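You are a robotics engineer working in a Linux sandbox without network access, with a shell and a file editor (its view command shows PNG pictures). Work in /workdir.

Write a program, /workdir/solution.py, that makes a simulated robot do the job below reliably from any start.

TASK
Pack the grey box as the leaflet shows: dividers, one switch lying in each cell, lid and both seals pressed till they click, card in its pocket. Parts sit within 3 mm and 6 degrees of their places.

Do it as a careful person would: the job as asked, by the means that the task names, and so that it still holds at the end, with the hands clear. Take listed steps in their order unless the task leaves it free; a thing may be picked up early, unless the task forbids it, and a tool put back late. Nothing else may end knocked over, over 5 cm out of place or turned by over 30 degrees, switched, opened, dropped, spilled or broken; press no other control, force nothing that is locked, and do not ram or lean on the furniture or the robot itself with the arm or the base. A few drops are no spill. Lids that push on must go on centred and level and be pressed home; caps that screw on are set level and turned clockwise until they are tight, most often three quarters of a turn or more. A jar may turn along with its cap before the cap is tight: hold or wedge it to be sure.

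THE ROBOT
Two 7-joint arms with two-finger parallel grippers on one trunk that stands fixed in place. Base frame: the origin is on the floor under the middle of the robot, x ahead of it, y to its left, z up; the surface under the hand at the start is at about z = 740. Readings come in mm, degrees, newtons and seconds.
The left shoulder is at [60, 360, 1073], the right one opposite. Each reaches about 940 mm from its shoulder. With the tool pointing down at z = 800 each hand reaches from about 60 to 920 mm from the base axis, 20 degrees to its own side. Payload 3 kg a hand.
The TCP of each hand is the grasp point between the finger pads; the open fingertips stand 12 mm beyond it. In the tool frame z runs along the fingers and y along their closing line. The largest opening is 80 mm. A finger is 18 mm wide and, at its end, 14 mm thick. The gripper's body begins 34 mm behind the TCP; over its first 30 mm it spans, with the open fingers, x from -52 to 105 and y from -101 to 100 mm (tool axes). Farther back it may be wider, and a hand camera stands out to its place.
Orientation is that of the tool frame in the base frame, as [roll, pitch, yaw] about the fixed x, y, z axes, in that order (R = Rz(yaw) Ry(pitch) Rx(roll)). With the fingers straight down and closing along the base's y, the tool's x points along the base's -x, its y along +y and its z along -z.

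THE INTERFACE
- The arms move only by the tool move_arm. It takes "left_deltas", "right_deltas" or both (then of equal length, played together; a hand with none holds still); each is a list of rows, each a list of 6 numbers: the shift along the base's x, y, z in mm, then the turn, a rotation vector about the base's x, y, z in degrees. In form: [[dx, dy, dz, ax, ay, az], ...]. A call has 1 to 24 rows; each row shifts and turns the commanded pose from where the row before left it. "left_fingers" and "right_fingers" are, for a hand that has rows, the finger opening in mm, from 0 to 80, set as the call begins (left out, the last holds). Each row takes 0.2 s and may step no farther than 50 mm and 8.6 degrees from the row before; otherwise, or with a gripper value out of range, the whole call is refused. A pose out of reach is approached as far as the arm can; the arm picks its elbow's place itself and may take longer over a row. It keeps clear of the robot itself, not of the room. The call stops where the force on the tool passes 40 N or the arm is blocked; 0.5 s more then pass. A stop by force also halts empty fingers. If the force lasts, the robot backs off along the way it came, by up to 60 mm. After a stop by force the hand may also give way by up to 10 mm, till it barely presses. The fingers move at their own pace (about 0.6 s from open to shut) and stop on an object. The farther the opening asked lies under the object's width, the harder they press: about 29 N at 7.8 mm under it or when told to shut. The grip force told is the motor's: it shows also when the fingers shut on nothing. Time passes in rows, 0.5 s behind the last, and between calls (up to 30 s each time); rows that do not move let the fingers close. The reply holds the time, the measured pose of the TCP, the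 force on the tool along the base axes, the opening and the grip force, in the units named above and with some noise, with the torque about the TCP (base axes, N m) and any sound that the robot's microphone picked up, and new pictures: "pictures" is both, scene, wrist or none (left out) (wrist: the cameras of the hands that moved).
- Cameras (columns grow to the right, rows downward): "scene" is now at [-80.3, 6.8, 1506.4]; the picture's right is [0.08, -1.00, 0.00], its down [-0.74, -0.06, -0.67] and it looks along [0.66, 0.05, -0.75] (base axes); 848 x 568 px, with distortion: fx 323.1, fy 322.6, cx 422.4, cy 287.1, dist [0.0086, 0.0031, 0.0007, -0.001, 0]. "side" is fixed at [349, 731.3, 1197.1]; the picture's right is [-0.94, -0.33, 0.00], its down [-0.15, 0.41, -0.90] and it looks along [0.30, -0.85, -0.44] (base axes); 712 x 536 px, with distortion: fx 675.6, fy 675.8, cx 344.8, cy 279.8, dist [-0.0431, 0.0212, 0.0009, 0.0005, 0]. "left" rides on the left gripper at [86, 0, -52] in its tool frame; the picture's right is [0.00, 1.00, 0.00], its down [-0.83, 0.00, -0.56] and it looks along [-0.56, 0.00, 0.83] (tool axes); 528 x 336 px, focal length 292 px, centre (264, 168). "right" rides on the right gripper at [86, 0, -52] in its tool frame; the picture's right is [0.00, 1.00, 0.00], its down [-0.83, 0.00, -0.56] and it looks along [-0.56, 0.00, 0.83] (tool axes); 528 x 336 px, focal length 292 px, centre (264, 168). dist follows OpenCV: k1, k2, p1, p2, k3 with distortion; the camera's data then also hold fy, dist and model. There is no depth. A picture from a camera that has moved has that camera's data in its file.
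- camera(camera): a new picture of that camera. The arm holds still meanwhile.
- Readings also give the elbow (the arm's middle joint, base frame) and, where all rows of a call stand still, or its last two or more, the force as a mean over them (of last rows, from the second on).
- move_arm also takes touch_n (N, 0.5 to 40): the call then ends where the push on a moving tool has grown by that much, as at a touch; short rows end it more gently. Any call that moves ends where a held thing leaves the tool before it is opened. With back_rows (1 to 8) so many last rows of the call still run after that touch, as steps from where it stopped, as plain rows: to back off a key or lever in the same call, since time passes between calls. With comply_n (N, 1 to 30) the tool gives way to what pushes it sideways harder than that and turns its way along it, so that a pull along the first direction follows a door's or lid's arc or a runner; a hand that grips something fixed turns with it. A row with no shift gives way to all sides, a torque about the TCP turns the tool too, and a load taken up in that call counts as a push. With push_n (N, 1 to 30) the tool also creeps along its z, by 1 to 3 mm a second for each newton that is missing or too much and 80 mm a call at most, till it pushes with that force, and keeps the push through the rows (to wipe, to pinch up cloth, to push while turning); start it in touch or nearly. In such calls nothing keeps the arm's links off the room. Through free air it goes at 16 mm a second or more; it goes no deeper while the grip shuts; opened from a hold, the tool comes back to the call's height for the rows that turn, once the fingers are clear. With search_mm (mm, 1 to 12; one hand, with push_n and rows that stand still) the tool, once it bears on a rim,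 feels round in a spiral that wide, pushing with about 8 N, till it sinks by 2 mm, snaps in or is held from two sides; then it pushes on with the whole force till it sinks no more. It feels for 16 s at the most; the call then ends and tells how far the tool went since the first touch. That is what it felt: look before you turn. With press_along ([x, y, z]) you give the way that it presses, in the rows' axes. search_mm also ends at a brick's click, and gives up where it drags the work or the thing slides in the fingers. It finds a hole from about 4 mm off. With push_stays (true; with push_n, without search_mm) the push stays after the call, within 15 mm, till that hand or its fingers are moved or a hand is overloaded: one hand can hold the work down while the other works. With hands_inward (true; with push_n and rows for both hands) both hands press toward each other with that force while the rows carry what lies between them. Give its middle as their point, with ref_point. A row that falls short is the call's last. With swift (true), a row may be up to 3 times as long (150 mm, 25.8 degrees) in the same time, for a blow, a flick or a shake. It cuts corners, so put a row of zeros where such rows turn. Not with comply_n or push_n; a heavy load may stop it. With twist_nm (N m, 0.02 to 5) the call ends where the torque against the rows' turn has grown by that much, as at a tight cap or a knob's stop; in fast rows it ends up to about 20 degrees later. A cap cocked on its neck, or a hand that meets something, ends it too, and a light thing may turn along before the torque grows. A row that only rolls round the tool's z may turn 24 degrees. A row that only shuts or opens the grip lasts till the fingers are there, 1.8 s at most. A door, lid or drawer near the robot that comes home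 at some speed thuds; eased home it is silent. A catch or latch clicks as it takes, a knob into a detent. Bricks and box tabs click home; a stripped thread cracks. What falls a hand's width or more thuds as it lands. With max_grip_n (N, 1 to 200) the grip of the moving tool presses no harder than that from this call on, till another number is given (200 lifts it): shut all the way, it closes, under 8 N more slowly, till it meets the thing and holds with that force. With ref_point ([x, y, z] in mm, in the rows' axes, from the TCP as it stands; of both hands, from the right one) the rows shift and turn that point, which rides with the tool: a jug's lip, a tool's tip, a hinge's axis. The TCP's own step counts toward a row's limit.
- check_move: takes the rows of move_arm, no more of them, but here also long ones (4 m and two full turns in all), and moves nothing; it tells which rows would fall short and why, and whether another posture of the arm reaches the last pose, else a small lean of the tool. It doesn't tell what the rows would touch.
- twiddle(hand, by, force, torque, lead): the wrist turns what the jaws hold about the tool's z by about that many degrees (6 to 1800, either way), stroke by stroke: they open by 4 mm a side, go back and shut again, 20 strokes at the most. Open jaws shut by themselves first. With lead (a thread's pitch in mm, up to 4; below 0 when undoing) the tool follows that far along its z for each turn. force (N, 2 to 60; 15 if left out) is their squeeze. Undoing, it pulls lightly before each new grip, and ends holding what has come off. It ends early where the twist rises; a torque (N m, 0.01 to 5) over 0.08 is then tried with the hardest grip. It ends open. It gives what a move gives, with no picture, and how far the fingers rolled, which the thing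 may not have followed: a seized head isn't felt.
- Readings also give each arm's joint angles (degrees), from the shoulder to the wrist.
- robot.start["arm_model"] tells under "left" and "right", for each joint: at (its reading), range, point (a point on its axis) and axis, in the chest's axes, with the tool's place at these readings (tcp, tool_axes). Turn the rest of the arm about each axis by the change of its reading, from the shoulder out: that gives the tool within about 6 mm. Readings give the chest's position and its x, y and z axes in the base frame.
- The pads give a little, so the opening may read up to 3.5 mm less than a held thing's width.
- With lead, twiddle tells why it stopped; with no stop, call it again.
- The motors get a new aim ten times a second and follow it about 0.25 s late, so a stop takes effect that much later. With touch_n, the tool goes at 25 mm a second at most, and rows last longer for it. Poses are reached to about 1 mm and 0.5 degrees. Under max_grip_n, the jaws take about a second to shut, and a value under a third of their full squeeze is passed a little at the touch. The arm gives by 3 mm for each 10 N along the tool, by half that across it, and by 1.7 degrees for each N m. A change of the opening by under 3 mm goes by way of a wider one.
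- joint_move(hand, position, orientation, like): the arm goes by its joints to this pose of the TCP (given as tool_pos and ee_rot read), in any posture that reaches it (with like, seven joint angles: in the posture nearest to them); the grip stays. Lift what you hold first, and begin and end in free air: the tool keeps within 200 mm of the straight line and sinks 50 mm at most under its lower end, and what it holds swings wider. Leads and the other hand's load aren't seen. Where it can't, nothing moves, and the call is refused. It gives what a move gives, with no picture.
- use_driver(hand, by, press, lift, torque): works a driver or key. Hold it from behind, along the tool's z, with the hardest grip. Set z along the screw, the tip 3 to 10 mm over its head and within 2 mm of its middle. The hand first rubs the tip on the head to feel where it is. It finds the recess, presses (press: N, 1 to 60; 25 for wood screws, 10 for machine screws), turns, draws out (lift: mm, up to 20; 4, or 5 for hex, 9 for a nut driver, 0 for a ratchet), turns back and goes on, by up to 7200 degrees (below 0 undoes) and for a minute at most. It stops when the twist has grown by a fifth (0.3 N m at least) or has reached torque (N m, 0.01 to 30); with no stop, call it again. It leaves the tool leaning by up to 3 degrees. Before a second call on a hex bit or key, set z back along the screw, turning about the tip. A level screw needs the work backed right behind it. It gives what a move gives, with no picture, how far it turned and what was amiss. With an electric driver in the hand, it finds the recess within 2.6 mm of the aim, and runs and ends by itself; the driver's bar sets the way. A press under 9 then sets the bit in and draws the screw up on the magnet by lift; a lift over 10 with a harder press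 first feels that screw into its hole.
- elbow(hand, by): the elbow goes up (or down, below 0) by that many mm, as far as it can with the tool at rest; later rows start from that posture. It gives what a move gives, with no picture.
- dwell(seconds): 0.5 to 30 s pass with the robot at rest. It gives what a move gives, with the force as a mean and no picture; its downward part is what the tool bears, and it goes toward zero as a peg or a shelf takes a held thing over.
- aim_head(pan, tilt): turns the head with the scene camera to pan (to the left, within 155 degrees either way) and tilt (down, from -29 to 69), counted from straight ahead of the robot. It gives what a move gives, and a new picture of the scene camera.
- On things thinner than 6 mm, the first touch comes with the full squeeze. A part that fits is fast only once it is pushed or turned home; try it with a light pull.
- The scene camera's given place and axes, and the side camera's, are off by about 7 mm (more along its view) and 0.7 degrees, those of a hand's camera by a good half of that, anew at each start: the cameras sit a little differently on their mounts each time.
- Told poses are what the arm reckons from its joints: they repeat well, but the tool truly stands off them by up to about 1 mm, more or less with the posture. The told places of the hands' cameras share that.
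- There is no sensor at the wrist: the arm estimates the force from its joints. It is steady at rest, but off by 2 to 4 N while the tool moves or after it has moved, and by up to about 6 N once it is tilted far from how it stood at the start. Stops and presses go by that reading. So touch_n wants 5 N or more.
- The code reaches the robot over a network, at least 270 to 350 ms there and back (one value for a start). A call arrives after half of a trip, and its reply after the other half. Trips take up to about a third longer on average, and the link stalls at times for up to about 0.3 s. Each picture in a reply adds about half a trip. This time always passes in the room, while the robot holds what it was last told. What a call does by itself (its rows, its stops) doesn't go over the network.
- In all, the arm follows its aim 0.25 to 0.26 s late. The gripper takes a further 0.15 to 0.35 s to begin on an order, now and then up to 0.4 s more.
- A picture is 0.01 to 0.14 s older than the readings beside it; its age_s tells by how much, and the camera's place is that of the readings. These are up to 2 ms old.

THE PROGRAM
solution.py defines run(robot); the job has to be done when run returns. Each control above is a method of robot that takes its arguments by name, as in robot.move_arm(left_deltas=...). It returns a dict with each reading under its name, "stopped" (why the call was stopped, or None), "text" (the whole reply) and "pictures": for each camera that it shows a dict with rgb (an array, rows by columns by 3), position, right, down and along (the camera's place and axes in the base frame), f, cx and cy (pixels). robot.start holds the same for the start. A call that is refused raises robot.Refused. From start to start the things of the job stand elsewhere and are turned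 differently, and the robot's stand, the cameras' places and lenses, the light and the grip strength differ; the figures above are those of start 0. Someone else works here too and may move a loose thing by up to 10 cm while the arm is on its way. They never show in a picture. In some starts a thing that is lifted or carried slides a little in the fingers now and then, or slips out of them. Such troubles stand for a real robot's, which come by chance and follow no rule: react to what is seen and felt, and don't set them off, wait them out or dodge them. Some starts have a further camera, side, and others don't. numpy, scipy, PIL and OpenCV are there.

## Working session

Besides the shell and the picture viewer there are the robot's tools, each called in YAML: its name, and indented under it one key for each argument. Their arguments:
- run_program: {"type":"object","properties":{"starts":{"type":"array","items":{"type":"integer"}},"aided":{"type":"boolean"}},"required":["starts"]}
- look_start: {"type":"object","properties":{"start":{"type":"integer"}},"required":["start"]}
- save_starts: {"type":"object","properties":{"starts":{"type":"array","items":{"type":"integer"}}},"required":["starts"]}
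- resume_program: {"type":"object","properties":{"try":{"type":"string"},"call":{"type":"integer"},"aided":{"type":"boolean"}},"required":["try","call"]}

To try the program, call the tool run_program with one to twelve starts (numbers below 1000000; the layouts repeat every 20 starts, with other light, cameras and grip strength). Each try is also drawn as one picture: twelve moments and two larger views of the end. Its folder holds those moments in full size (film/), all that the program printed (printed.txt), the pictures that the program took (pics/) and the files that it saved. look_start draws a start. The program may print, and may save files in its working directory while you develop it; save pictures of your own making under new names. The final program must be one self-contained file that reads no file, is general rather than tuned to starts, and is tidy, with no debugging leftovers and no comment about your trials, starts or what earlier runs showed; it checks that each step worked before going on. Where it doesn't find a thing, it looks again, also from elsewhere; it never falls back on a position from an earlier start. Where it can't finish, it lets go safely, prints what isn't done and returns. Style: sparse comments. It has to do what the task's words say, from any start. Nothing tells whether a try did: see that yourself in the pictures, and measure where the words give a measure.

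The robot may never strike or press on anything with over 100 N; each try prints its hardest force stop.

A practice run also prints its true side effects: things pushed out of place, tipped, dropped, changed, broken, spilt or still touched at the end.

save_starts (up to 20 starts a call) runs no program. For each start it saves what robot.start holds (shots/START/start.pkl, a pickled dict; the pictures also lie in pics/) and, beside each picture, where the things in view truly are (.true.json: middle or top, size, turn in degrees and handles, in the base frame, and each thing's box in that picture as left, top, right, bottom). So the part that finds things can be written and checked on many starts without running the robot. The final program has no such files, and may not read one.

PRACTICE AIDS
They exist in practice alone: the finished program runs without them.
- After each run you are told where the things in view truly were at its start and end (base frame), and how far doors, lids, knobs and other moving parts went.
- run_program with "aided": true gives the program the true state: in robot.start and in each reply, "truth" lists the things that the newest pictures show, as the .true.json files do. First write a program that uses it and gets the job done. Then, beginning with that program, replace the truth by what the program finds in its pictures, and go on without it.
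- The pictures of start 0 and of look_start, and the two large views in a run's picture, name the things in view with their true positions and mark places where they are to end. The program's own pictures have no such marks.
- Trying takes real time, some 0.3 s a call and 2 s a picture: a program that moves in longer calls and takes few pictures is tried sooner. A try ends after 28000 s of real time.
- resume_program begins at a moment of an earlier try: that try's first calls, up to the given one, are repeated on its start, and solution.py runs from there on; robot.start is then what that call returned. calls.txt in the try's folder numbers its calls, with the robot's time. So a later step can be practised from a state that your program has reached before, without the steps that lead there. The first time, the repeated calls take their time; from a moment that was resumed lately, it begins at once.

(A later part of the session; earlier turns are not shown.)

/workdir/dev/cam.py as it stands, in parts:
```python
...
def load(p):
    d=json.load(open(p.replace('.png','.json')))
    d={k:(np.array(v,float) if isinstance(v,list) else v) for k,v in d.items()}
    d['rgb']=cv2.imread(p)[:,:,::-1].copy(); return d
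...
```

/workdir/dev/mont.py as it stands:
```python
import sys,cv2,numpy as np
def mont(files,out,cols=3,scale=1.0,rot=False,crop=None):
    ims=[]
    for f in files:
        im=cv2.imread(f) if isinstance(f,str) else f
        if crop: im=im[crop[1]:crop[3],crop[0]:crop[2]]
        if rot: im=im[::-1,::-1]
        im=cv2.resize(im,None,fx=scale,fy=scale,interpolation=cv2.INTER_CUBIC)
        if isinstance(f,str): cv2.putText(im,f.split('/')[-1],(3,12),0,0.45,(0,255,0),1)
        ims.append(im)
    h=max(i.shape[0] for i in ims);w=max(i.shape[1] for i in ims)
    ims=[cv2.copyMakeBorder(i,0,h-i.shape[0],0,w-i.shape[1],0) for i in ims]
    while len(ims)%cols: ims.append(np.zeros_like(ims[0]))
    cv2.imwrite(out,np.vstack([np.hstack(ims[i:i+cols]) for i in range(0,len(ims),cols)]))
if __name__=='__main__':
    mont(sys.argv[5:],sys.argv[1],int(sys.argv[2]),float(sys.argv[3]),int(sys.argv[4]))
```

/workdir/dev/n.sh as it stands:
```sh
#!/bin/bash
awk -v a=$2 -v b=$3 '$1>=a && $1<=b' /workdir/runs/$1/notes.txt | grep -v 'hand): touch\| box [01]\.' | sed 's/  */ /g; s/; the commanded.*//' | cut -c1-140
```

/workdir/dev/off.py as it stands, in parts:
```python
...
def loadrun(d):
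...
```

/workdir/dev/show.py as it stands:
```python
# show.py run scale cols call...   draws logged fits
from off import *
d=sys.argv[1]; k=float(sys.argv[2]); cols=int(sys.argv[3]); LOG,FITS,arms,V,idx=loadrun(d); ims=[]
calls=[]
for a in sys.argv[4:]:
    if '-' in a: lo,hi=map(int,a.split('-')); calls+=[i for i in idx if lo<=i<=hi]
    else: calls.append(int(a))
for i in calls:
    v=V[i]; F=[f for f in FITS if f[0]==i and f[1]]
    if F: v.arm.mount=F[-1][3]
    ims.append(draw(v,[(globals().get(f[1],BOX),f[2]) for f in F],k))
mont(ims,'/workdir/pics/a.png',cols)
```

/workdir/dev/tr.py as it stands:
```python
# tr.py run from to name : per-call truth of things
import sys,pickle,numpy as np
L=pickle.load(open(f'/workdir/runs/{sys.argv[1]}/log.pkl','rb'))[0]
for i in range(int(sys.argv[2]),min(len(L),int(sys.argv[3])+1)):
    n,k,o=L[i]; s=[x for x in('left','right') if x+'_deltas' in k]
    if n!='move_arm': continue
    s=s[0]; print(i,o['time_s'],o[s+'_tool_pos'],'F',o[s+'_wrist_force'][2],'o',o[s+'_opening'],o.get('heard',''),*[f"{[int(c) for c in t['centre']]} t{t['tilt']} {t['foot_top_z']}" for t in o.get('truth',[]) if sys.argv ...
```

```bash
cd /workdir/dev; cat score.py kick.py; python3 score.py 033; cd ..; dev/n.sh 033_start18 370 462 | cut -c1-190
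```

```text
# score.py runprefix : end state (aided runs), moved things and slides from the logged truth
from off import *
def P(t): return shift(*t['centre'])@turn(z=t['yaw'])
for p in sorted(glob.glob(f'/workdir/runs/{sys.argv[1]}*')):
    LOG=pickle.load(open(p+'/log.pkl','rb'))[0]; T=[o.get('truth') for n,k,o in LOG]; print('==',p.split('/')[-1],len(LOG),'calls')
    N=open(p+'/notes.txt').read().split('\n'); print('  done',sum('DONE' in n for n in N),'clicks',sum('DONE' in n and 'True' in n for n in N),'detours',sum('PLAN' in n and 'False' in n for n in N))
    for tr in T[::-1]:
        sw=[t for t in tr or [] if 'finished' in t['name']]; bx=[t for t in tr or [] if 'grey' in t['name']]
        if len(sw)==6 and bx:
            B=P(bx[0])@shift(y=6); e=np.array([six_of(inv(B)@P(t))[[0,1,5]].tolist()+[t['tilt']] for t in sw]); e[:,0]=wrap(e[:,0],64.33); e[:,1]-=np.sign(e[:,1])*28.25
            print('  switches x',e[:,0].round(1),'y',e[:,1].round(1),'yaw',e[:,2].round(),'tilt',e[:,3].max()); break
    for side in ('left','right'):
        last=None
        for i,(n,k,o) in enumerate(LOG):
            if not o.get('truth') or f'{side}_opening' not in o: continue
            if o[f'{side}_grip_force']>10 and o[f'{side}_opening']>0.3:
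                r=R(); r.start=o; a=Arm(r,side); t=min(o['truth'],key=lambda t:norm(t['centre']-a.pose[:3,3])); rel=np.r_[apply(inv(a.pose),t['centre']),t.get('tilt',0)-norm(lean_of(a.pose))]
                if last is not None and last[0]==t['name'] and (norm((rel-last[1])[:3])>1.9 or abs(rel[3]-last[1][3])>2.5): print('  slide',i,t['name'],(rel-last[1]).round(1),'z',round(a.pose[2,3]-740),[x for x in k if 'deltas' not in x])
                last=(t['name'],rel)
            else: last=None
from off import *
rows=[]
for p in sorted(sum([glob.glob(f'/workdir/runs/{a}*') for a in sys.argv[1:]],[])):
    LOG,FITS=pickle.load(open(p+'/log.pkl','rb')); S=pickle.load(open(p+'/states.pkl','rb'))[0]
    for n in open(p+'/notes.txt'):
        if 'DONE switch' not in n: continue
        i=int(n.split()[0]); r=i-4  # state before release
        s=S[r-1]; k=[j for j,l in enumerate(s['loads']) if l is not None][0]; part=s['parts'][s['loads'][k]][2]
        R_=R(); R_.start=LOG[r][2]; a=Arm(R_,('left','right')[k])
        at=six_of(inv(s['box'])@a.pose@inv(part['grasp'])@inv(rocked(6)))
        F=[f for f in FITS if f[0]==i]; B=[f[2] for f in F if f[1]=='BOX'][0]; W=[f[2] for f in F if f[1]=='SWITCH'][0]
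        fin=six_of(inv(B)@W); mv=six_of(inv(s['box'])@B)
        c=np.array([round(at[0]/64.33)*64.33,np.sign(at[1])*28.25])
        R_.start=LOG[r+1][2]; a2=Arm(R_,a.side); R_.start=LOG[r+2][2]; a3=Arm(R_,a.side)
        d2=apply(inv(s['box']),a2.pose[:3,3])-apply(inv(s['box']),a.pose[:3,3]); d3=apply(inv(s['box']),a3.pose[:3,3])-apply(inv(s['box']),a.pose[:3,3])
        rows.append([int(p.split('start')[1]),k,np.sign(c[1]),*(at[:2]-c),at[2]-4,at[5],mv[1]+np.radians(mv[5])*c[0],*(fin[:2]-c),fin[5],d2[1],d3[1],a2.opening])
rows=np.array(rows); np.set_printoptions(precision=1)
print('start arm row | at x y z yaw | boxmove | final x y yaw | hand dy rel, up | open'); print(rows[np.argsort(rows[:,4])])
print(rows.mean(0),rows.std(0))
== 033_start0 398 calls
  done 19 clicks 0 detours 0
  switches x [ 0.9 -0.   1.4  1.7 -0.1  0.1] y [ 0.1  1.1 -0.   0.7 -1.   0.9] yaw [ 1.  1.  0.  2.  1. -1.] tilt 0.0
  slide 171 finished switch [ 0.1 -0.6 -0.4  3.9] z 75 ['pictures']
  slide 242 finished switch [ 0.7  0.5 -0.5  3.8] z 75 ['pictures']
  slide 259 finished switch [ 0.4  0.6 -0.8  5.6] z 91 []
== 033_start15 566 calls
  done 18 clicks 0 detours 0
  switches x [ 0.  -0.3 -0.3  0.   0.3  0.3] y [-0.2  1.2 -0.2  0.2  0.2 -1.2] yaw [0. 0. 0. 0. 0. 0.] tilt 0.0
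  slide 240 long divider [ -0.3   0.1  -0.  -82.6] z 170 ['pictures']
  slide 310 finished switch [-1.4 -0.5  2.1 -0.1] z 76 ['pictures']
  slide 311 finished switch [-0.   0.1  0.2 -2.9] z 77 ['touch_n']
  slide 344 finished switch [-0.2 -0.3 -0.  -3.5] z 75 ['pictures']
  slide 361 finished switch [-0.2  0.2  0.3 -2.6] z 76 []
  slide 368 finished switch [-0.1 -0.2  1.4  6. ] z 138 ['pictures']
  slide 369 finished switch [ 0.2  0.2 -0.7 -5. ] z 75 ['pictures']
  slide 370 finished switch [-0.1 -0.2  0.4 -4. ] z 76 ['touch_n']
  slide 110 long divider [ 0.3 -0.5  4.1  1. ] z 75 []
  slide 117 long divider [0.3 0.2 0.2 2.8] z 65 ['touch_n']
  slide 123 long divider [-0.1 -0.3 -0.7 -3.2] z 82 ['touch_n']
  slide 131 long divider [-0.3 -0.6  0.   3.5] z 138 ['pictures']
  slide 132 long divider [ 0.5 -0.4 -0.8 -3.4] z 82 ['pictures']
  slide 133 long divider [ 0.   0.4  0.  -7.2] z 82 ['touch_n']
  slide 139 long divider [1.2 0.3 1.2 3.1] z 62 ['touch_n']
  slide 141 long divider [-0.  -0.1  0.3 10.3] z 137 ['pictures']
  slide 142 long divider [ -0.6  -0.4  -0.9 -10.3] z 81 ['pictures']
  slide 143 long divider [-0.2 -0.1  0.2 -6. ] z 80 ['touch_n']
  slide 149 long divider [0.8 0.5 0.2 2.6] z 61 ['touch_n']
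  slide 151 long divider [-0.5  0.3 -0.1 17.3] z 137 ['pictures']
  slide 152 long divider [  0.8  -0.2   4.4 -15.1] z 81 ['pictures']
  slide 154 long divider [ -0.7   0.3  -0.1 -16.7] z 90 ['pictures']
  slide 182 long divider [-1.1 -0.7 -1.4  3.5] z 56 ['touch_n']
  slide 186 long divider [  0.7   0.2  -0.4 -17.7] z 82 ['touch_n']
  slide 188 long divider [-0.6 -0.3  0.3  2.7] z 70 ['touch_n']
  slide 192 long divider [-0.5  0.7 -1.1  4.6] z 56 ['touch_n']
  slide 194 long divider [ 0.3  0.5 -0.3 19.7] z 138 ['pictures']
  slide 195 long divider [ -0.3   0.3  -0.  -18.4] z 82 ['pictures']
  slide 196 long divider [-0.2 -0.2 -0.4 -5.4] z 82 ['touch_n']
  slide 199 long divider [-0.2 -0.3  3.  -2. ] z 67 ['touch_n']
  slide 202 long divider [-0.6  0.1 -1.2  2.8] z 59 ['touch_n']
  slide 204 long divider [-0.1 -0.   0.1 23.5] z 138 ['pictures']
  slide 205 long divider [ -0.    0.7  -0.3 -22.4] z 82 ['pictures']
  slide 206 long divider [-0.4 -0.4  0.  -3.8] z 82 ['touch_n']
  slide 212 long divider [-0.2  0.3 -0.4  3.7] z 59 ['touch_n']
  slide 214 long divider [-0.3  0.  -0.5 26.5] z 137 ['pictures']
  slide 215 long divider [  0.   -0.6   2.6 -29.5] z 82 ['pictures']
  slide 217 long divider [-0.   0.3  1.  -4.1] z 85 ['pictures']
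  slide 218 long divider [ 0.1  1.  -0.3 -3.5] z 56 ['touch_n']
== 033_start16 480 calls
  done 19 clicks 0 detours 0
  switches x [1.3 1.3 0.9 0.9 0.6 0.6] y [ 0.1 -0.4  0.9  0.4  0.2 -0.3] yaw [-2. -0. -0.  2. -0. -0.] tilt 0.0
  slide 186 finished switch [ 0.2 -0.4 -0.1  5.6] z 76 ['pictures']
  slide 241 finished switch [-0.4 -0.8  1.9  0.7] z 91 []
  slide 259 finished switch [-0.5  0.5  0.1  4.8] z 77 ['pictures']
  slide 333 finished switch [-3.4  0.7 13.7 40. ] z 69 []
  slide 337 finished switch [  0.3   0.3   0.5 -66.1] z 81 ['pictures']
  slide 383 finished switch [-0.6 -0.3  0.4  6. ] z 76 ['pictures']
  slide 96 long divider [1.4 0.  0.5 5.2] z 57 ['touch_n']
  slide 100 long divider [ -0.2   0.4   0.5 -14. ] z 80 ['touch_n']
  slide 106 long divider [ 1.3 -0.2  1.   4.9] z 57 ['touch_n']
  slide 108 long divider [-0.8 -0.1 -0.6 14.1] z 137 ['pictures']
  slide 109 long divider [  1.    0.2   2.8 -14.6] z 80 ['pictures']
  slide 118 long divider [ 0.1  0.1  0.5 17.9] z 138 ['pictures']
  slide 119 long divider [ -0.1  -0.   -0.2 -18.1] z 80 ['pictures']
  slide 128 long divider [ 1.2  0.3  4.5 22.1] z 138 ['pictures']
  slide 129 long divider [  0.3  -0.3  -0.5 -19.9] z 80 ['pictures']
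  slide 131 long divider [ -1.2  -0.1  -0.1 -19.2] z 90 ['pictures']
  slide 205 finished switch [-0.1  0.2 -0.4  5.8] z 75 ['pictures']
== 033_start18 491 calls
  done 15 clicks 0 detours 0
  switches x [ 1.   1.3  1.6  0.6  1.3 -0.1] y [ 1.9 -1.4 -0.8  0.7 -0.9 -0.6] yaw [-0.  1. -1. -0. -1. -1.] tilt 0.0
  slide 182 finished switch [ 0.1  0.4  0.5 -3.2] z 75 ['pictures']
  slide 274 finished switch [-0.1  0.6  1.8 -0.6] z 89 []
  slide 389 pink kanban card [ 1.1 -0.   2.4  1.5] z 102 ['pictures']
  slide 121 long divider [0.6 0.8 1.2 6.3] z 56 ['touch_n']
  slide 126 long divider [  0.    0.2  -0.4 -17. ] z 84 ['pictures']
  slide 454 pink kanban card [ 0.4  0.8  0.5 91.9] z 138 ['pictures']
371 box 3.00 0.91 709 [ 0.01 0.22 -0.13 0.02 -0.07 0.07]
371 DONE seal
371 PLAN card pack 2.26 left [ 299.62 -247.84 -89.93] [ 0. -66.4 0. ] hold 1.50 0.00 0.00
374 box 3.00 0.91 709 [-0.05 -0.16 -0.38 0.02 -0.05 -0.24]
375 track card 0.70 246 [-3.28 5.79 -0.18 0.06 -0.04 -0.17]
379 grip 0.70 [2.4 2.2 1.8]
381 MOVE pack 1.12 left [ 0. -66.4 4. 0. 0. 0. ]
382 held card 0.91 158 [ 0.71 0.09 0.04 0.43 0.01 -0.26] 0.70
386 feel True [-0.49 -0.46 4.54 -0.03 0.03 -0.03] [-0.1 -0.7 1.2]
386 gap 22.54
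388 box 3.00 0.88 699 [-0.21 -0.14 -0.08 0.02 -0.03 -0.12]
389 held card 0.93 156 [-0.67 0.13 0.01 -0.47 -0.16 0.18] 0.70
393 feel True [ 0.62 -0.12 8.36 -0.19 -0.04 -0.01] [-1. 0.2 2.1]
393 gap 26.36
395 box 3.00 0.88 699 [ 0.18 0.14 -0.19 0.04 -0.03 -0.07]
396 held card 0.87 156 [-0.09 -0.08 0.03 -0.03 -0.09 -0.24] 0.70
400 feel True [ 0.56 -0.2 8.48 -0.08 -0.07 0.11] [-0.5 -0.4 1.5]
400 gap 26.48
402 box 3.00 0.89 699 [-0.09 0.11 -0.16 0.03 -0.04 -0.05]
403 held card 0.93 156 [-0.19 0.1 0.03 0.02 -0.2 -0.07] 0.70
407 feel True [ 0.48 -0.1 7.16 0.03 0.05 0.02] [0. 0.8 2.2]
407 gap 25.16
409 box 3.00 0.86 698 [-0.32 -0.21 0. 0.03 -0.07 -0.11]
410 held card 0.94 154 [-0.42 0.03 0.01 0.02 -0.23 0.02] 0.70
414 feel True [ 0.25 -0.88 8.37 -0.31 0.07 0.08] [-0.3 -0.5 2.2]
414 gap 26.37
416 box 3.00 0.88 699 [ 0.35 0.23 -0.48 -0.01 -0. -0.07]
417 held card 0.94 154 [-0.61 -0. 0.01 -0.07 -0.31 0.01] 0.70
421 feel True [-0.04 -0.29 6.57 -0.22 0.21 -0.23] [-0.2 1. 1. ]
421 gap 24.57
423 box 3.00 0.90 698 [-0.28 0.5 -0.05 0.02 -0.05 0.07]
423 TROUBLE a card does not go in
424 MOVE set down 45.73 left [325.08 4.6 740.58 -0.57 -0.87 -89.95]
425 held card 0.91 152 [-0.82 -0.02 -0.03 0.08 -0.06 0.12] 0.70
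428 feel True [ 0.23 -0.4 4.45 0.04 0.18 -0.12] [ 1.2 -1.5 1.6]
429 press 12 [325. 7.2 795.1] [-1.1 2.8 12. ] False
434 locate [(1.39, 0.97, 990), (1.39, 0.97, 990), (1.39, 0.97, 990), (1.39, 0.97, 990)]
434 located card 1.39 0.97 [273. 2.07 740.22 69.43 68.86 69.1 ]
434 PLAN card hand over 77.95 left [273. 2.07 -69.58] [500. 18.14 165.38] hold 72 -90.00 0.00
436 box 3.00 0.88 709 [ 0.45 -0.07 0.15 0. -0.07 -0.12]
437 track card 0.96 320 [ 0.17 0.05 0.19 0. 0.32 -0.01]
440 feel True [0.79 0.36 1.29 0.03 0.2 0.01] [ 0.8 -1.4 1.2]
441 feel True [ 0.91 -0.04 7.29 0.03 0.2 0.01] [-1. 1.6 1.5]
442 grip 71.50 [-2. 0.7 1.4]
444 MOVE hand over 24.81 left [500. 18.11 882.76 0. -70.92 165.44]
445 held card 0.99 183 [ 0.02 0.04 -0.09 0.11 -0.52 -0.07] 71.50
450 grip 0.70 [ 1.7 -0.7 4. ]
454 box 3.00 0.90 700 [ 0.32 -0.31 0.17 0.01 -0.05 0.28]
455 MOVE pack 0.74 right [ 0. -66.4 4. 0. 0. 0. ]
456 TROUBLE a part slipped out of the fingers
459 box 3.00 0.87 1538 [-0.15 0.1 0.16 0.05 0. -0.05]
459 locate [(1.11, 0.94, 612), (1.11, 0.95, 692), (1.1, 0.95, 706), (1.09, 0.93, 588)]
459 located card 1.11 0.94 [ 451.02 -147.6 789.7 -125.02 123.62 -5.99]
459 TROUBLE a card is out of reach
462 box 3.00 0.88 1534 [ 0.17 0.07 0.1 0.03 -0.02 0.01]
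462 located card 1 0.91 [ 451.2 -147.6 789.71 -124.84 123.57 -6.21]
462 TROUBLE a card is out of reach
```

```bash
cd /workdir; dev/n.sh 033_start15 20 160 | cut -c1-150;  dev/n.sh 033_start16 76 112 | cut -c1-150; dev/n.sh 033_start18 76 150 | cut -c1-150
```

```text
23 grip 2.30 [-0.8 0.3 -1.2]
25 MOVE pack 1.08 right [ 32.17 0. 4. 0. 0. -90. ]
26 held short divider 0.97 80 [-0.83 -0.12 -0.17 -0.17 0.24 -0.12] 2.30
33 feel True [ 0.51 -0.24 3.47 -0.14 0.08 0.11] [-0.7 0.9 1. ]
33 gap 0.47
34 press 12 [599.3 -71.1 774.3] [-1.4 -0.9 10.1] False
38 box 3.00 0.88 946 [-0.39 -0.58 0.39 0.01 -0.04 -0.09]
38 DONE short divider
38 track short divider 0.92 168 [-0.19 0.21 0.14 0.01 0. 0.07]
38 ADMIT short divider [ 0.18 -0.22 0.14 -0.01 -0. 0.07]
38 PLAN short divider pack 2.82 right [ 434.1 -147.41 -89.88] [-32.17 0. -90. ] hold 3 180.00 0.00
40 track short divider 0.95 220 [ 1.01 -0.55 0.1 0. 0.08 -0.08]
44 grip 2.30 [0.6 0.2 0.2]
46 MOVE pack 1.14 right [-32.17 0. 4. 0. 0. -90. ]
47 held short divider 0.96 82 [-0.47 -0.14 -0.16 -0.1 0.36 -0.08] 2.30
54 feel True [ 0.56 -0.24 3.45 0.1 0.16 0.09] [-0.5 -0.1 -0.3]
54 gap 0.45
55 press 12 [598.5 -6.7 774.2] [-3.9 -1.1 11.9] False
59 box 3.00 0.90 1059 [ 0.46 0.97 0.28 0.02 -0.02 -0.04]
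59 DONE short divider
59 track short divider 0.90 168 [-0.18 -0.14 0.13 0.01 0. 0.15]
59 ADMIT short divider [ 0.18 0.13 0.13 -0.01 -0. 0.15]
59 PLAN long divider pack 1.93 right [ 502.1 -147.27 -89.88] [0. 0. 0.] hold 3 180.00 0.00
61 track long divider 0.98 385 [ 0.82 -0.24 0.03 -0.07 0.29 -0.06]
65 grip 2.30 [-1. 0.3 -0.8]
67 MOVE pack 1.12 right [0. 0. 4. 0. 0. 0.]
68 held long divider 1.00 94 [-0.03 -0.08 -0.15 -0.01 0.85 -0.22] 2.30
75 feel True [ 0.2 0.55 3.12 -0.51 -0.2 -0.29] [-1.3 0.3 -0.7]
75 gap 0.12
76 press 12 [615.6 -49. 774.4] [-5.2 -1. 11.8] False
80 box 3.00 0.88 1230 [ 0.19 0.27 0.01 0.03 -0.01 -0.2 ]
80 DONE long divider
80 track long divider 0.96 282 [ 0.33 -2.55 0.1 0.01 -0.04 -0.06]
80 ADMIT long divider [ 2.56 0.29 0.1 0.04 0.01 -0.06]
80 PLAN long divider pack 2.39 left [615.42 -40.33 -88.84] [0. 0. 0.] hold 3 0.00 0.00
83 track long divider 0.94 290 [ 0.48 3.37 -0.11 0.16 -0.08 -0.26]
87 grip 2.30 [-0.7 -0.6 0.1]
89 MOVE pack 1.20 left [0. 0. 4. 0. 0. 0.]
90 held long divider 0.92 216 [-0.63 0.14 -0.07 0.02 -0.07 0.21] 2.30
97 feel True [ 0.34 0.22 2.75 0.09 0.02 -0.05] [-0.3 0.5 0.3]
97 gap -0.25
98 press 12 [616.7 -25. 775.4] [-2.6 2.6 11.5] False
102 box 3.00 0.90 1231 [ 0.13 0.51 -0.12 0.04 -0.01 -0.13]
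102 DONE long divider
102 track long divider 0.96 282 [ 0.23 2.75 0.08 0.01 -0.05 -0.07]
102 ADMIT long divider [-2.75 0.27 0.08 0.05 0.01 -0.07]
102 PLAN long divider pack 2.24 right [616.89 -34.52 -89.67] [0. 0. 0.] hold 3 180.00 0.00
105 track long divider 0.96 280 [-0.08 0.54 0.2 -0.01 0.06 0.42]
109 grip 2.30 [-0.2 -0.1 0.6]
111 MOVE pack 1.12 right [0. 0. 4. 0. 0. 0.]
112 held long divider 0.95 92 [-0.02 -0.13 0.1 -0. -0.95 -0.19] 2.10
119 feel True [ 1.36 0.23 29.99 -0.25 -0.4 -0.32] [0.9 1. 1.8]
119 gap 26.99
121 box 3.00 0.89 1006 [ 2.52 0.06 -0.06 0.1 -0.02 0.09]
122 held long divider 0.92 94 [-0.12 0.03 -0.28 0. 3.27 -0.03] 2.10
129 feel True [ 0.49 0.77 30.18 -0.82 -0.4 -0.17] [-0.3 -1.2 0.1]
129 gap 27.18
131 box 3.00 0.88 1003 [-0.15 -0.44 0.11 0.13 -0.02 0.03]
132 held long divider 0.89 97 [-0.25 0.01 -0.25 -0. 3.2 -0.04] 2.10
139 feel True [ 0.4 -0.29 31. -1.03 -0.3 -0.54] [-1.4 -1.9 1. ]
139 gap 28.00
141 box 3.00 0.88 996 [ 0.03 0.85 -0.39 0.13 -0.05 -0.52]
142 held long divider 0.81 102 [ 0.3 0.01 -0.23 -0. 2.94 -0.07] 2.10
149 feel True [ 0.6 1.11 31.08 0.13 0.09 0.13] [-0.7 0.4 2.2]
149 gap 28.08
151 box 3.00 0.88 992 [-0.13 0.74 0.19 0.11 -0.02 0.14]
152 held long divider 0.65 102 [ 0.52 0.21 -0.03 -0.03 0.94 -0.38] 2.10
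152 SWUNG 0.96 106 [ 3.31 -0.05 5.08 -0. 8.79 -0.03]
153 MOVE set down 6.62 right [ 450. -245. 740. -0. -0. -179.15]
154 held long divider 0.97 104 [ 0.12 0.04 0.19 -0.03 -0.43 -0.06] 2.10
157 feel True [-0.4 0.79 4.54 0.3 -1.17 0.26] [-2.2 -1. 4.3]
158 press 12 [ 438.2 -245.1 778.1] [-3.5 -1.5 18.8] False
160 PLAN long divider pack 1.83 right [ 450.48 -244.66 -178.92] [0. 0. 0.] hold 3 180.00 1.00
76 press 12 [ 671.5 -106.9 774.6] [-3.9 0.1 11.3] False
80 box 3.00 0.90 1229 [0.12 0.12 0.07 0.02 0.01 0.05]
80 DONE long divider
80 track long divider 0.96 282 [ 0.26 2.51 0.06 -0.01 -0.03 0.06]
80 ADMIT long divider [-2.51 0.27 0.06 0.03 -0.01 0.06]
80 PLAN long divider pack 2.33 right [671.25 -92.57 -89.86] [0. 0. 0.] hold 3 180.00 0.00
82 track long divider 0.93 287 [ 0.32 0.67 0.17 0. 0.07 -0.19]
86 grip 2.50 [0.5 1. 1.1]
88 MOVE pack 1.18 right [0. 0. 4. 0. 0. 0.]
89 held long divider 0.93 166 [-0.2 0.09 -0.03 -0.21 -0.27 0.04] 2.50
96 feel True [ 0.39 0.68 26.1 -0.04 -0.19 0.23] [2.1 1.6 3.1]
96 gap 23.10
98 box 3.00 0.90 991 [ 0.04 -0.09 -0.08 0.03 0. 0.06]
99 held long divider 0.69 167 [ 0.01 -0.17 -0.12 -0.33 1. -0.23] 2.50
99 SWUNG 0.93 174 [-2.37 0.05 -0.83 0.07 7.73 -0.07]
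106 feel True [-0.38 1.47 26.97 -0.16 -0.36 0.2 ] [-0.4 1.8 3. ]
106 gap 23.97
108 box 3.00 0.87 969 [ 0.35 0. -0.15 0.05 0.01 0.04]
109 held long divider 0.64 178 [ 0.21 0.06 -0.09 -0.49 1.46 -0.42] 2.50
79 feel True [ 0.53 -0.26 2.8 0.17 0.02 0.14] [ 0.2 -0.2 2.7]
79 gap -0.20
80 press 12 [ 520.5 -157.1 774.7] [-0.6 -1.2 11.9] False
84 box 3.00 0.93 1231 [ 0.26 0.35 -0.14 0.04 -0.01 0.19]
84 DONE long divider
84 track long divider 0.95 280 [ 0.16 2.96 -0.02 0.02 -0.01 -0.08]
84 ADMIT long divider [-2.96 0.17 -0.02 0.01 0.02 -0.08]
84 PLAN long divider pack 1.70 right [ 520.14 -141.59 -89.99] [0. 0. 0.] hold 3 180.00 0.00
86 track long divider 0.95 280 [ 0.19 -0.1 0.09 0.01 0.04 0.05]
90 grip 2.20 [-0.8 0. 1.1]
92 MOVE pack 0.87 right [0. 0. 4. 0. 0. 0.]
93 held long divider 0.92 132 [ 1.47 -0.06 -0.02 0.17 -0.12 -0.02] 2.20
100 feel True [ 0.68 -0.56 2.96 0.15 -0.07 -0.1 ] [-0.1 -0.4 0.7]
100 gap -0.04
101 press 12 [ 520.7 -155. 773.8] [-1. -2.9 13.3] False
105 box 3.00 0.94 1231 [ 0.48 -1.7 -0.05 0.04 -0.02 0.01]
105 DONE long divider
105 track long divider 0.96 281 [ 0.17 2.96 0.02 0. -0.01 -0.08]
105 ADMIT long divider [-2.96 0.18 0.02 0.01 0. -0.08]
105 PLAN long divider pack 1.70 right [ 520.48 -143.28 -89.94] [0. 0. 0.] hold 3 180.00 0.00
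107 track long divider 0.96 280 [-0.19 0.12 0.08 0.01 0.04 0.07]
111 grip 2.20 [0.3 0.1 2.3]
113 MOVE pack 0.86 right [0. 0. 4. 0. 0. 0.]
114 held long divider 0.94 128 [ 1.4 -0.09 -0.01 0.15 -0.29 0.02] 2.20
121 feel True [ 0.14 1.59 25.11 -0.2 -0.05 -0.04] [1.2 1.5 3.1]
121 gap 22.11
123 box 3.00 0.93 1012 [ 0.21 -0.22 -0.02 0.03 -0.04 0.05]
124 held long divider 0.67 114 [ 0.64 0.12 -0.17 -0.01 1.22 -0.18] 2.20
124 SWUNG 1.00 118 [ 1.33 0.01 -1.47 -0.03 8.27 -0.04]
125 MOVE set down 5.29 right [ 400. -345. 740. -0. -0. -179.74]
126 held long divider 0.99 118 [-0.16 -0.05 -0. 0.03 -0.11 0.01] 2.20
129 feel True [ 0.74 0.72 2.9 -0.05 -0.34 0.06] [-1.1 -1.6 1.9]
130 press 12 [ 392.1 -344.2 769.1] [-1.4 0.1 10.8] False
132 PLAN long divider pack 1.40 right [ 400.76 -344.26 -179.77] [0. 0. 0.] hold 3 180.00 0.00
134 track long divider 0.99 468 [-0.24 0.3 -0.78 0.61 0.22 -0.04]
138 grip 2.20 [1.1 0.1 1.8]
140 MOVE pack 0.85 right [0. 0. 4. 0. 0. 0.]
141 held long divider 0.99 140 [ 0.23 -0.04 -0.11 0.04 0.28 -0.04] 2.20
148 feel True [ 0.4 -0.14 3.32 -0.05 0.16 0.04] [ 0.6 -0.5 2.6]
148 gap 0.32
149 press 12 [ 520.4 -159. 774.3] [ 2.1 -1.7 9.9] False
```

```bash
cd /workdir/dev; grep -h "track card" ../runs/03[13]*/notes.txt; python3 show.py 033_start18 1.5 2 375 382 389 459; python3 tr.py 033_start18 374 394 card
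```

```text
506 track card 0.77 248 [-0.78  0.49  0.71  0.08 -0.01 -0.32]
562 track card 0.89 320 [ 0.1  -0.03  0.35 -0.1   0.02  0.66]
589 track card 0.69 238 [-1.56  2.28 -0.04  0.01 -0.11  0.47]
592 track card 0.97 198 [ 3.91 -1.77 -0.83  0.17 -0.04  0.34]
608 track card 1.00 200 [ 1.31  0.08 -0.01 -0.02  0.14  0.08]
344 track card 0.91 246 [ 0.15  0.03 -0.26  0.09 -0.09  0.15]
360 track card 0.98 201 [ 2.9   0.04  0.48 -0.04  0.22 -0.1 ]
362 track card 1.00 170 [ 0.35 -0.33 -0.71 -0.07 -0.02  0.25]
378 track card 0.94 199 [ 3.    1.98 -0.27 -0.04  0.04 -0.06]
380 track card 1.00 170 [ 0.07 -2.09 -0.32 -0.02 -0.02  0.14]
396 track card 0.95 208 [-0.67 -0.91 -0.58 -0.1  -0.16 -0.04]
548 track card 0.76 248 [-0.56 -0.34  0.52 -0.05 -0.06 -0.17]
564 track card 1.00 213 [ 0.78 -0.48 -0.31  0.03  0.01  0.05]
462 track card 0.80 245 [-1.83 -0.22 -0.61 -0.2   0.08  0.04]
478 track card 1.00 214 [ 0.92  0.35 -0.27 -0.03  0.02  0.07]
375 track card 0.70 246 [-3.28  5.79 -0.18  0.06 -0.04 -0.17]
437 track card 0.96 320 [ 0.17  0.05  0.19  0.    0.32 -0.01]
374 808.0 [502.6, -147.4, 878.5] F -0.1 o 79.6 
375 810.6 [300.3, -248.2, 853.5] F 1.8 o 79.6  [300, -248, 768] t3 [743.0, 793.0]
376 814.2 [296.5, -243.1, 840.1] F 0.5 o 11.7  [300, -248, 768] t3 [743.0, 793.0]
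377 816.3 [296.4, -242.6, 809.9] F 2.7 o 11.7  [300, -248, 768] t3 [743.0, 793.0]
378 818.0 [296.8, -241.8, 795.5] F 2.7 o 11.7  [300, -248, 768] t3 [743.0, 793.0]
379 819.5 [298.7, -241.7, 795.1] F 1.8 o 0.7  [300, -248, 768] t2 [743.0, 793.0]
380 821.0 [296.7, -242.2, 814.9] F 1.8 o 0.7  [297, -248, 788] t0 [763.0, 813.0]
382 824.5 [454.8, -147.5, 841.6] F 1.9 o 0.7  [455, -154, 815] t0 [790.0, 840.0]
383 826.0 [454.5, -147.7, 841.8] F 0.8 o 0.7  [455, -154, 815] t1 [790.0, 840.0]
384 827.2 [454.9, -148.4, 831.9] F 3.4 o 0.7  [456, -154, 805] t0 [780.0, 830.0]
385 828.6 [455.1, -148.2, 823.7] F 1.6 o 0.7  [456, -154, 797] t0 [772.0, 822.0]
386 830.0 [454.2, -148.5, 818.8] F 1.2 o 0.7  [455, -154, 792] t0 [767.0, 817.0]
387 831.5 [453.9, -148.4, 842.0] F 0.3 o 0.7  [455, -154, 815] t0 [790.0, 841.0]
388 835.3 [502.4, -147.0, 878.1] F 0.8 o 0.7  [509, -147, 851] t0 [826.0, 876.0]
389 839.3 [454.7, -148.5, 842.5] F 1.1 o 0.7  [455, -154, 813] t2 [787.0, 839.0]
390 840.8 [454.1, -147.4, 842.7] F -0.3 o 0.7  [454, -153, 813] t2 [787.0, 839.0]
391 842.3 [453.8, -147.6, 831.8] F 3.6 o 0.7  [454, -153, 802] t2 [776.0, 828.0]
392 843.6 [454.5, -147.8, 823.5] F 2.6 o 0.7  [455, -153, 794] t2 [768.0, 820.0]
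393 844.9 [454.8, -147.8, 822.7] F 2.1 o 0.7  [455, -153, 793] t2 [767.0, 819.0]
394 846.4 [454.2, -147.4, 841.5] F -1.4 o 0.7  [455, -153, 812] t2 [786.0, 838.0]
```

View /workdir/pics/a.png

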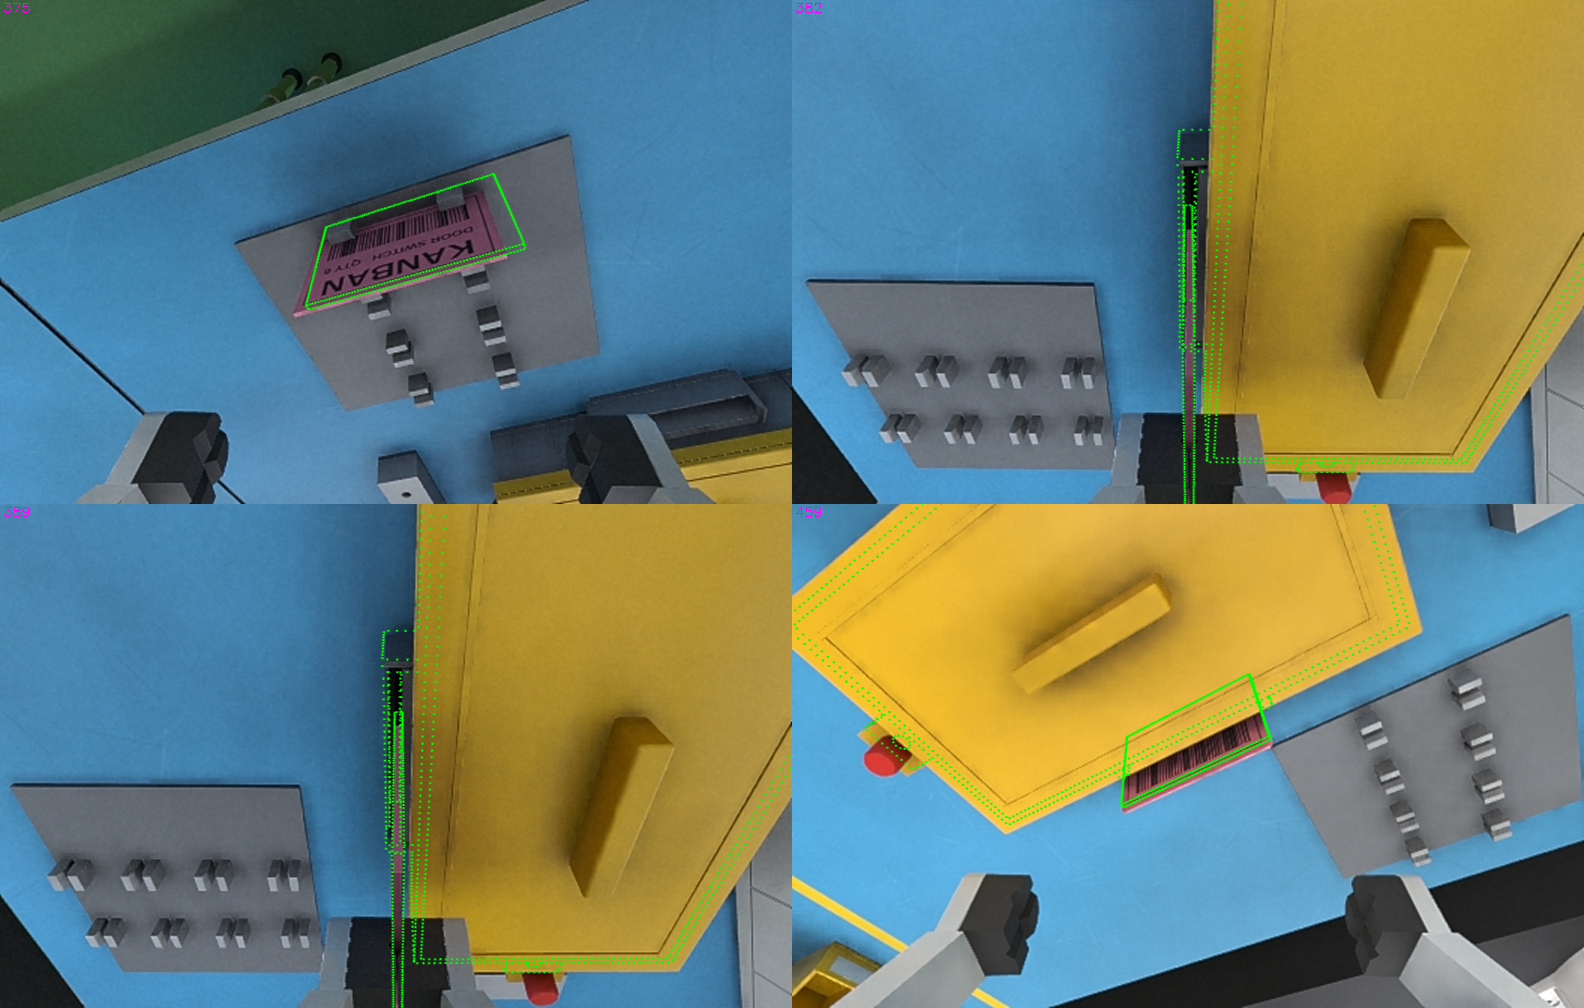

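```bash
cd /workdir/dev; python3 tr.py 033_start0 350 397 card | grep -v "o 79.6 *$" | cut -c1-100 | awk 'NR%1==0' | head -50; python3 - <<'E'
import pickle,glob
for p in sorted(glob.glob('/workdir/runs/0[23]*/log.pkl')):
    L=pickle.load(open(p,'rb'))[0]
    c=[t for n,k,o in L[-6:] for t in o.get('truth',[]) if 'card' in t['name']]
    if c and c[-1]['foot_top_z'][0]>743.5: print(p.split('/')[3],c[-1]['tilt'],end='; ')
print(c[-1])
E
python3 - <<'E'
import json
T=json.load(open('/workdir/shots/0/pics/000_scene.true.json'))
print({k:(v if k!='things' else None) for k,v in T.items()}); print([t for t in T['things'] if 'card' in t['name']])
E
```

```text
351 749.5 [621.3, -53.3, 843.2] F -0.1 o 0.8  [621, -53, 816] t0 [791.0, 841.0]
352 750.9 [621.6, -54.3, 843.5] F 0.6 o 0.8  [621, -54, 816] t0 [791.0, 841.0]
353 752.4 [622.5, -54.4, 833.1] F 0.5 o 0.8  [622, -54, 806] t0 [781.0, 831.0]
354 753.6 [622.2, -53.4, 824.4] F 0.0 o 0.8  [622, -53, 797] t0 [772.0, 822.0]
355 754.8 [622.3, -53.6, 814.7] F 0.3 o 0.8  [622, -53, 787] t0 [762.0, 813.0]
356 756.5 [622.2, -53.6, 796.4] F 2.5 o 0.8  [622, -53, 769] t1 [744.0, 794.0]
357 757.9 [622.2, -53.6, 796.9] F 0.6 o 9.5  [624, -53, 769] t3 [744.0, 794.0]
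358 759.1 [622.2, -53.1, 812.8] F 0.6 o 9.5  [624, -53, 769] t3 [744.0, 794.0]
359 760.4 [621.7, -53.5, 843.0] F -0.1 o 9.5  [624, -53, 769] t3 [744.0, 794.0]
360 764.5 [669.1, -41.4, 878.3] F -0.8 o 80.0  [624, -53, 769] t3 [744.0, 794.0]
362 770.7 [624.4, -52.8, 853.9] F -1.4 o 80.0  [624, -53, 769] t3 [744.0, 794.0]
363 774.3 [625.3, -52.7, 841.0] F -0.1 o 12.0  [624, -53, 769] t3 [744.0, 794.0]
364 776.3 [625.4, -52.9, 810.7] F 0.6 o 12.0  [624, -53, 769] t3 [744.0, 794.0]
365 777.8 [625.7, -52.8, 796.7] F -0.3 o 12.0  [624, -53, 769] t3 [744.0, 794.0]
366 779.2 [625.3, -52.9, 795.6] F 0.2 o 0.8  [624, -53, 769] t1 [744.0, 794.0]
367 781.2 [625.6, -52.6, 836.1] F -0.8 o 0.8  [625, -53, 809] t0 [784.0, 834.0]
369 783.2 [622.5, -53.0, 841.9] F 1.5 o 0.8  [622, -53, 815] t0 [790.0, 840.0]
370 784.7 [622.5, -53.4, 842.7] F 0.3 o 0.8  [622, -54, 816] t1 [790.0, 841.0]
371 786.2 [622.9, -53.3, 832.4] F -0.8 o 0.8  [623, -53, 805] t1 [780.0, 831.0]
372 787.4 [622.6, -53.4, 823.4] F 0.9 o 0.8  [622, -54, 797] t1 [771.0, 822.0]
373 788.6 [622.7, -53.1, 814.1] F 2.3 o 0.8  [623, -53, 787] t1 [762.0, 813.0]
374 790.3 [623.2, -53.1, 796.6] F 0.6 o 0.8  [623, -53, 770] t1 [744.0, 795.0]
375 791.8 [623.2, -53.1, 796.6] F 0.6 o 9.5  [625, -53, 769] t3 [744.0, 794.0]
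376 793.0 [622.2, -53.2, 811.9] F -0.7 o 9.5  [625, -53, 769] t3 [744.0, 794.0]
377 794.3 [622.4, -53.1, 842.1] F -0.2 o 9.5  [625, -53, 769] t3 [744.0, 794.0]
378 798.4 [669.4, -41.2, 877.3] F -1.2 o 80.0  [625, -53, 769] t3 [744.0, 794.0]
380 804.6 [625.6, -50.1, 854.0] F -1.6 o 80.0  [625, -53, 769] t3 [744.0, 794.0]
381 808.2 [625.7, -51.9, 840.0] F 0.5 o 11.2  [625, -53, 769] t3 [744.0, 794.0]
382 810.3 [625.5, -51.9, 810.4] F 1.0 o 11.2  [625, -53, 769] t3 [744.0, 794.0]
383 811.7 [625.5, -51.6, 795.6] F 0.7 o 11.2  [625, -53, 769] t3 [744.0, 794.0]
384 812.9 [625.1, -51.6, 795.8] F 0.5 o 0.8  [625, -53, 769] t1 [744.0, 794.0]
385 814.9 [625.2, -51.9, 835.1] F -0.5 o 0.8  [625, -53, 808] t0 [783.0, 833.0]
387 817.0 [623.1, -52.1, 842.9] F 1.9 o 0.8  [623, -53, 816] t0 [791.0, 841.0]
388 818.5 [622.8, -52.9, 842.5] F 1.8 o 0.8  [623, -54, 816] t0 [790.0, 841.0]
389 819.8 [622.9, -53.1, 833.2] F 1.8 o 0.8  [623, -54, 806] t0 [781.0, 831.0]
390 821.0 [622.8, -52.3, 824.3] F 0.6 o 0.8  [623, -54, 797] t0 [772.0, 823.0]
391 822.2 [622.7, -52.4, 815.3] F -1.1 o 0.8  [622, -54, 788] t0 [763.0, 814.0]
392 823.9 [623.0, -52.3, 796.8] F 0.0 o 0.8  [623, -54, 770] t1 [745.0, 795.0]
393 825.3 [622.2, -52.3, 796.9] F -0.7 o 9.5  [623, -54, 769] t3 [744.0, 794.0]
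394 826.6 [622.8, -52.3, 812.7] F -0.1 o 9.5  [623, -54, 769] t3 [744.0, 794.0]
395 828.0 [622.5, -52.4, 843.3] F 0.2 o 9.5  [623, -54, 769] t3 [744.0, 794.0]
396 832.1 [669.5, -42.1, 878.0] F -0.9 o 79.8  [623, -54, 769] t3 [744.0, 794.0]
397 837.2 [499.9, -559.2, 1010.8] F 0.6 o 79.8 
022_start0 0; 023_start1 0; 023_start2 3; 023_start3 0; 023_start4 1; 023_start5 9; 023_start7 3; 023_start8 1; 031_start13 0; 033_start0 3; 033_start15 0; 033_start16 0; 033_start18 172; {'name': 'pink kanban card', 'centre': [454.0, -148.0, 769.0], 'size': [72.0, 2.0, 50.0], 'yaw': -89.0, 'tilt': 172, 'foot_top_z': [744.0, 794.0]}
{'time_s': 0.0, 'things': None}
[{'name': 'pink kanban card', 'centre': [450.0, -148.0, 768.0], 'size': [72.0, 2.0, 50.0], 'yaw': -90.0, 'tilt': 3, 'foot_top_z': [743.0, 793.0], 'box': [479, 322, 508, 333]}]
```

```bash
cd /workdir/dev; cat > t.py <<'E'
from off import *
ims=[]
for d,c in (('033_start18',375),('033_start18',382),('033_start18',437),('033_start0',360),('033_start0',351),('031_start13',513),('033_start15',548),('033_start16',469),('033_start16',478)):
    LOG,FITS,arms,V,idx=loadrun(d); v=V[c]
    m=cv2.morphologyEx(np.float32(v.paints['pink']),cv2.MORPH_CLOSE,cv2.getStructuringElement(cv2.MORPH_ELLIPSE,(15,15)))
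    ys,xs=np.nonzero(m>.5); u=np.int32(np.clip([np.median(xs),np.median(ys)] if len(xs) else (264,200),(120,110),(408,226)))
    cr=lambda a:a[u[1]-110:u[1]+110,u[0]-120:u[0]+120]
    ims+=[cr(v.rgb[...,::-1]),cr(np.uint8(np.dstack([m,m,v.paints['pink']])*255))]
mont(ims,'/workdir/pics/a.png',6)
E
python3 t.py
```

```text
(no output)
```

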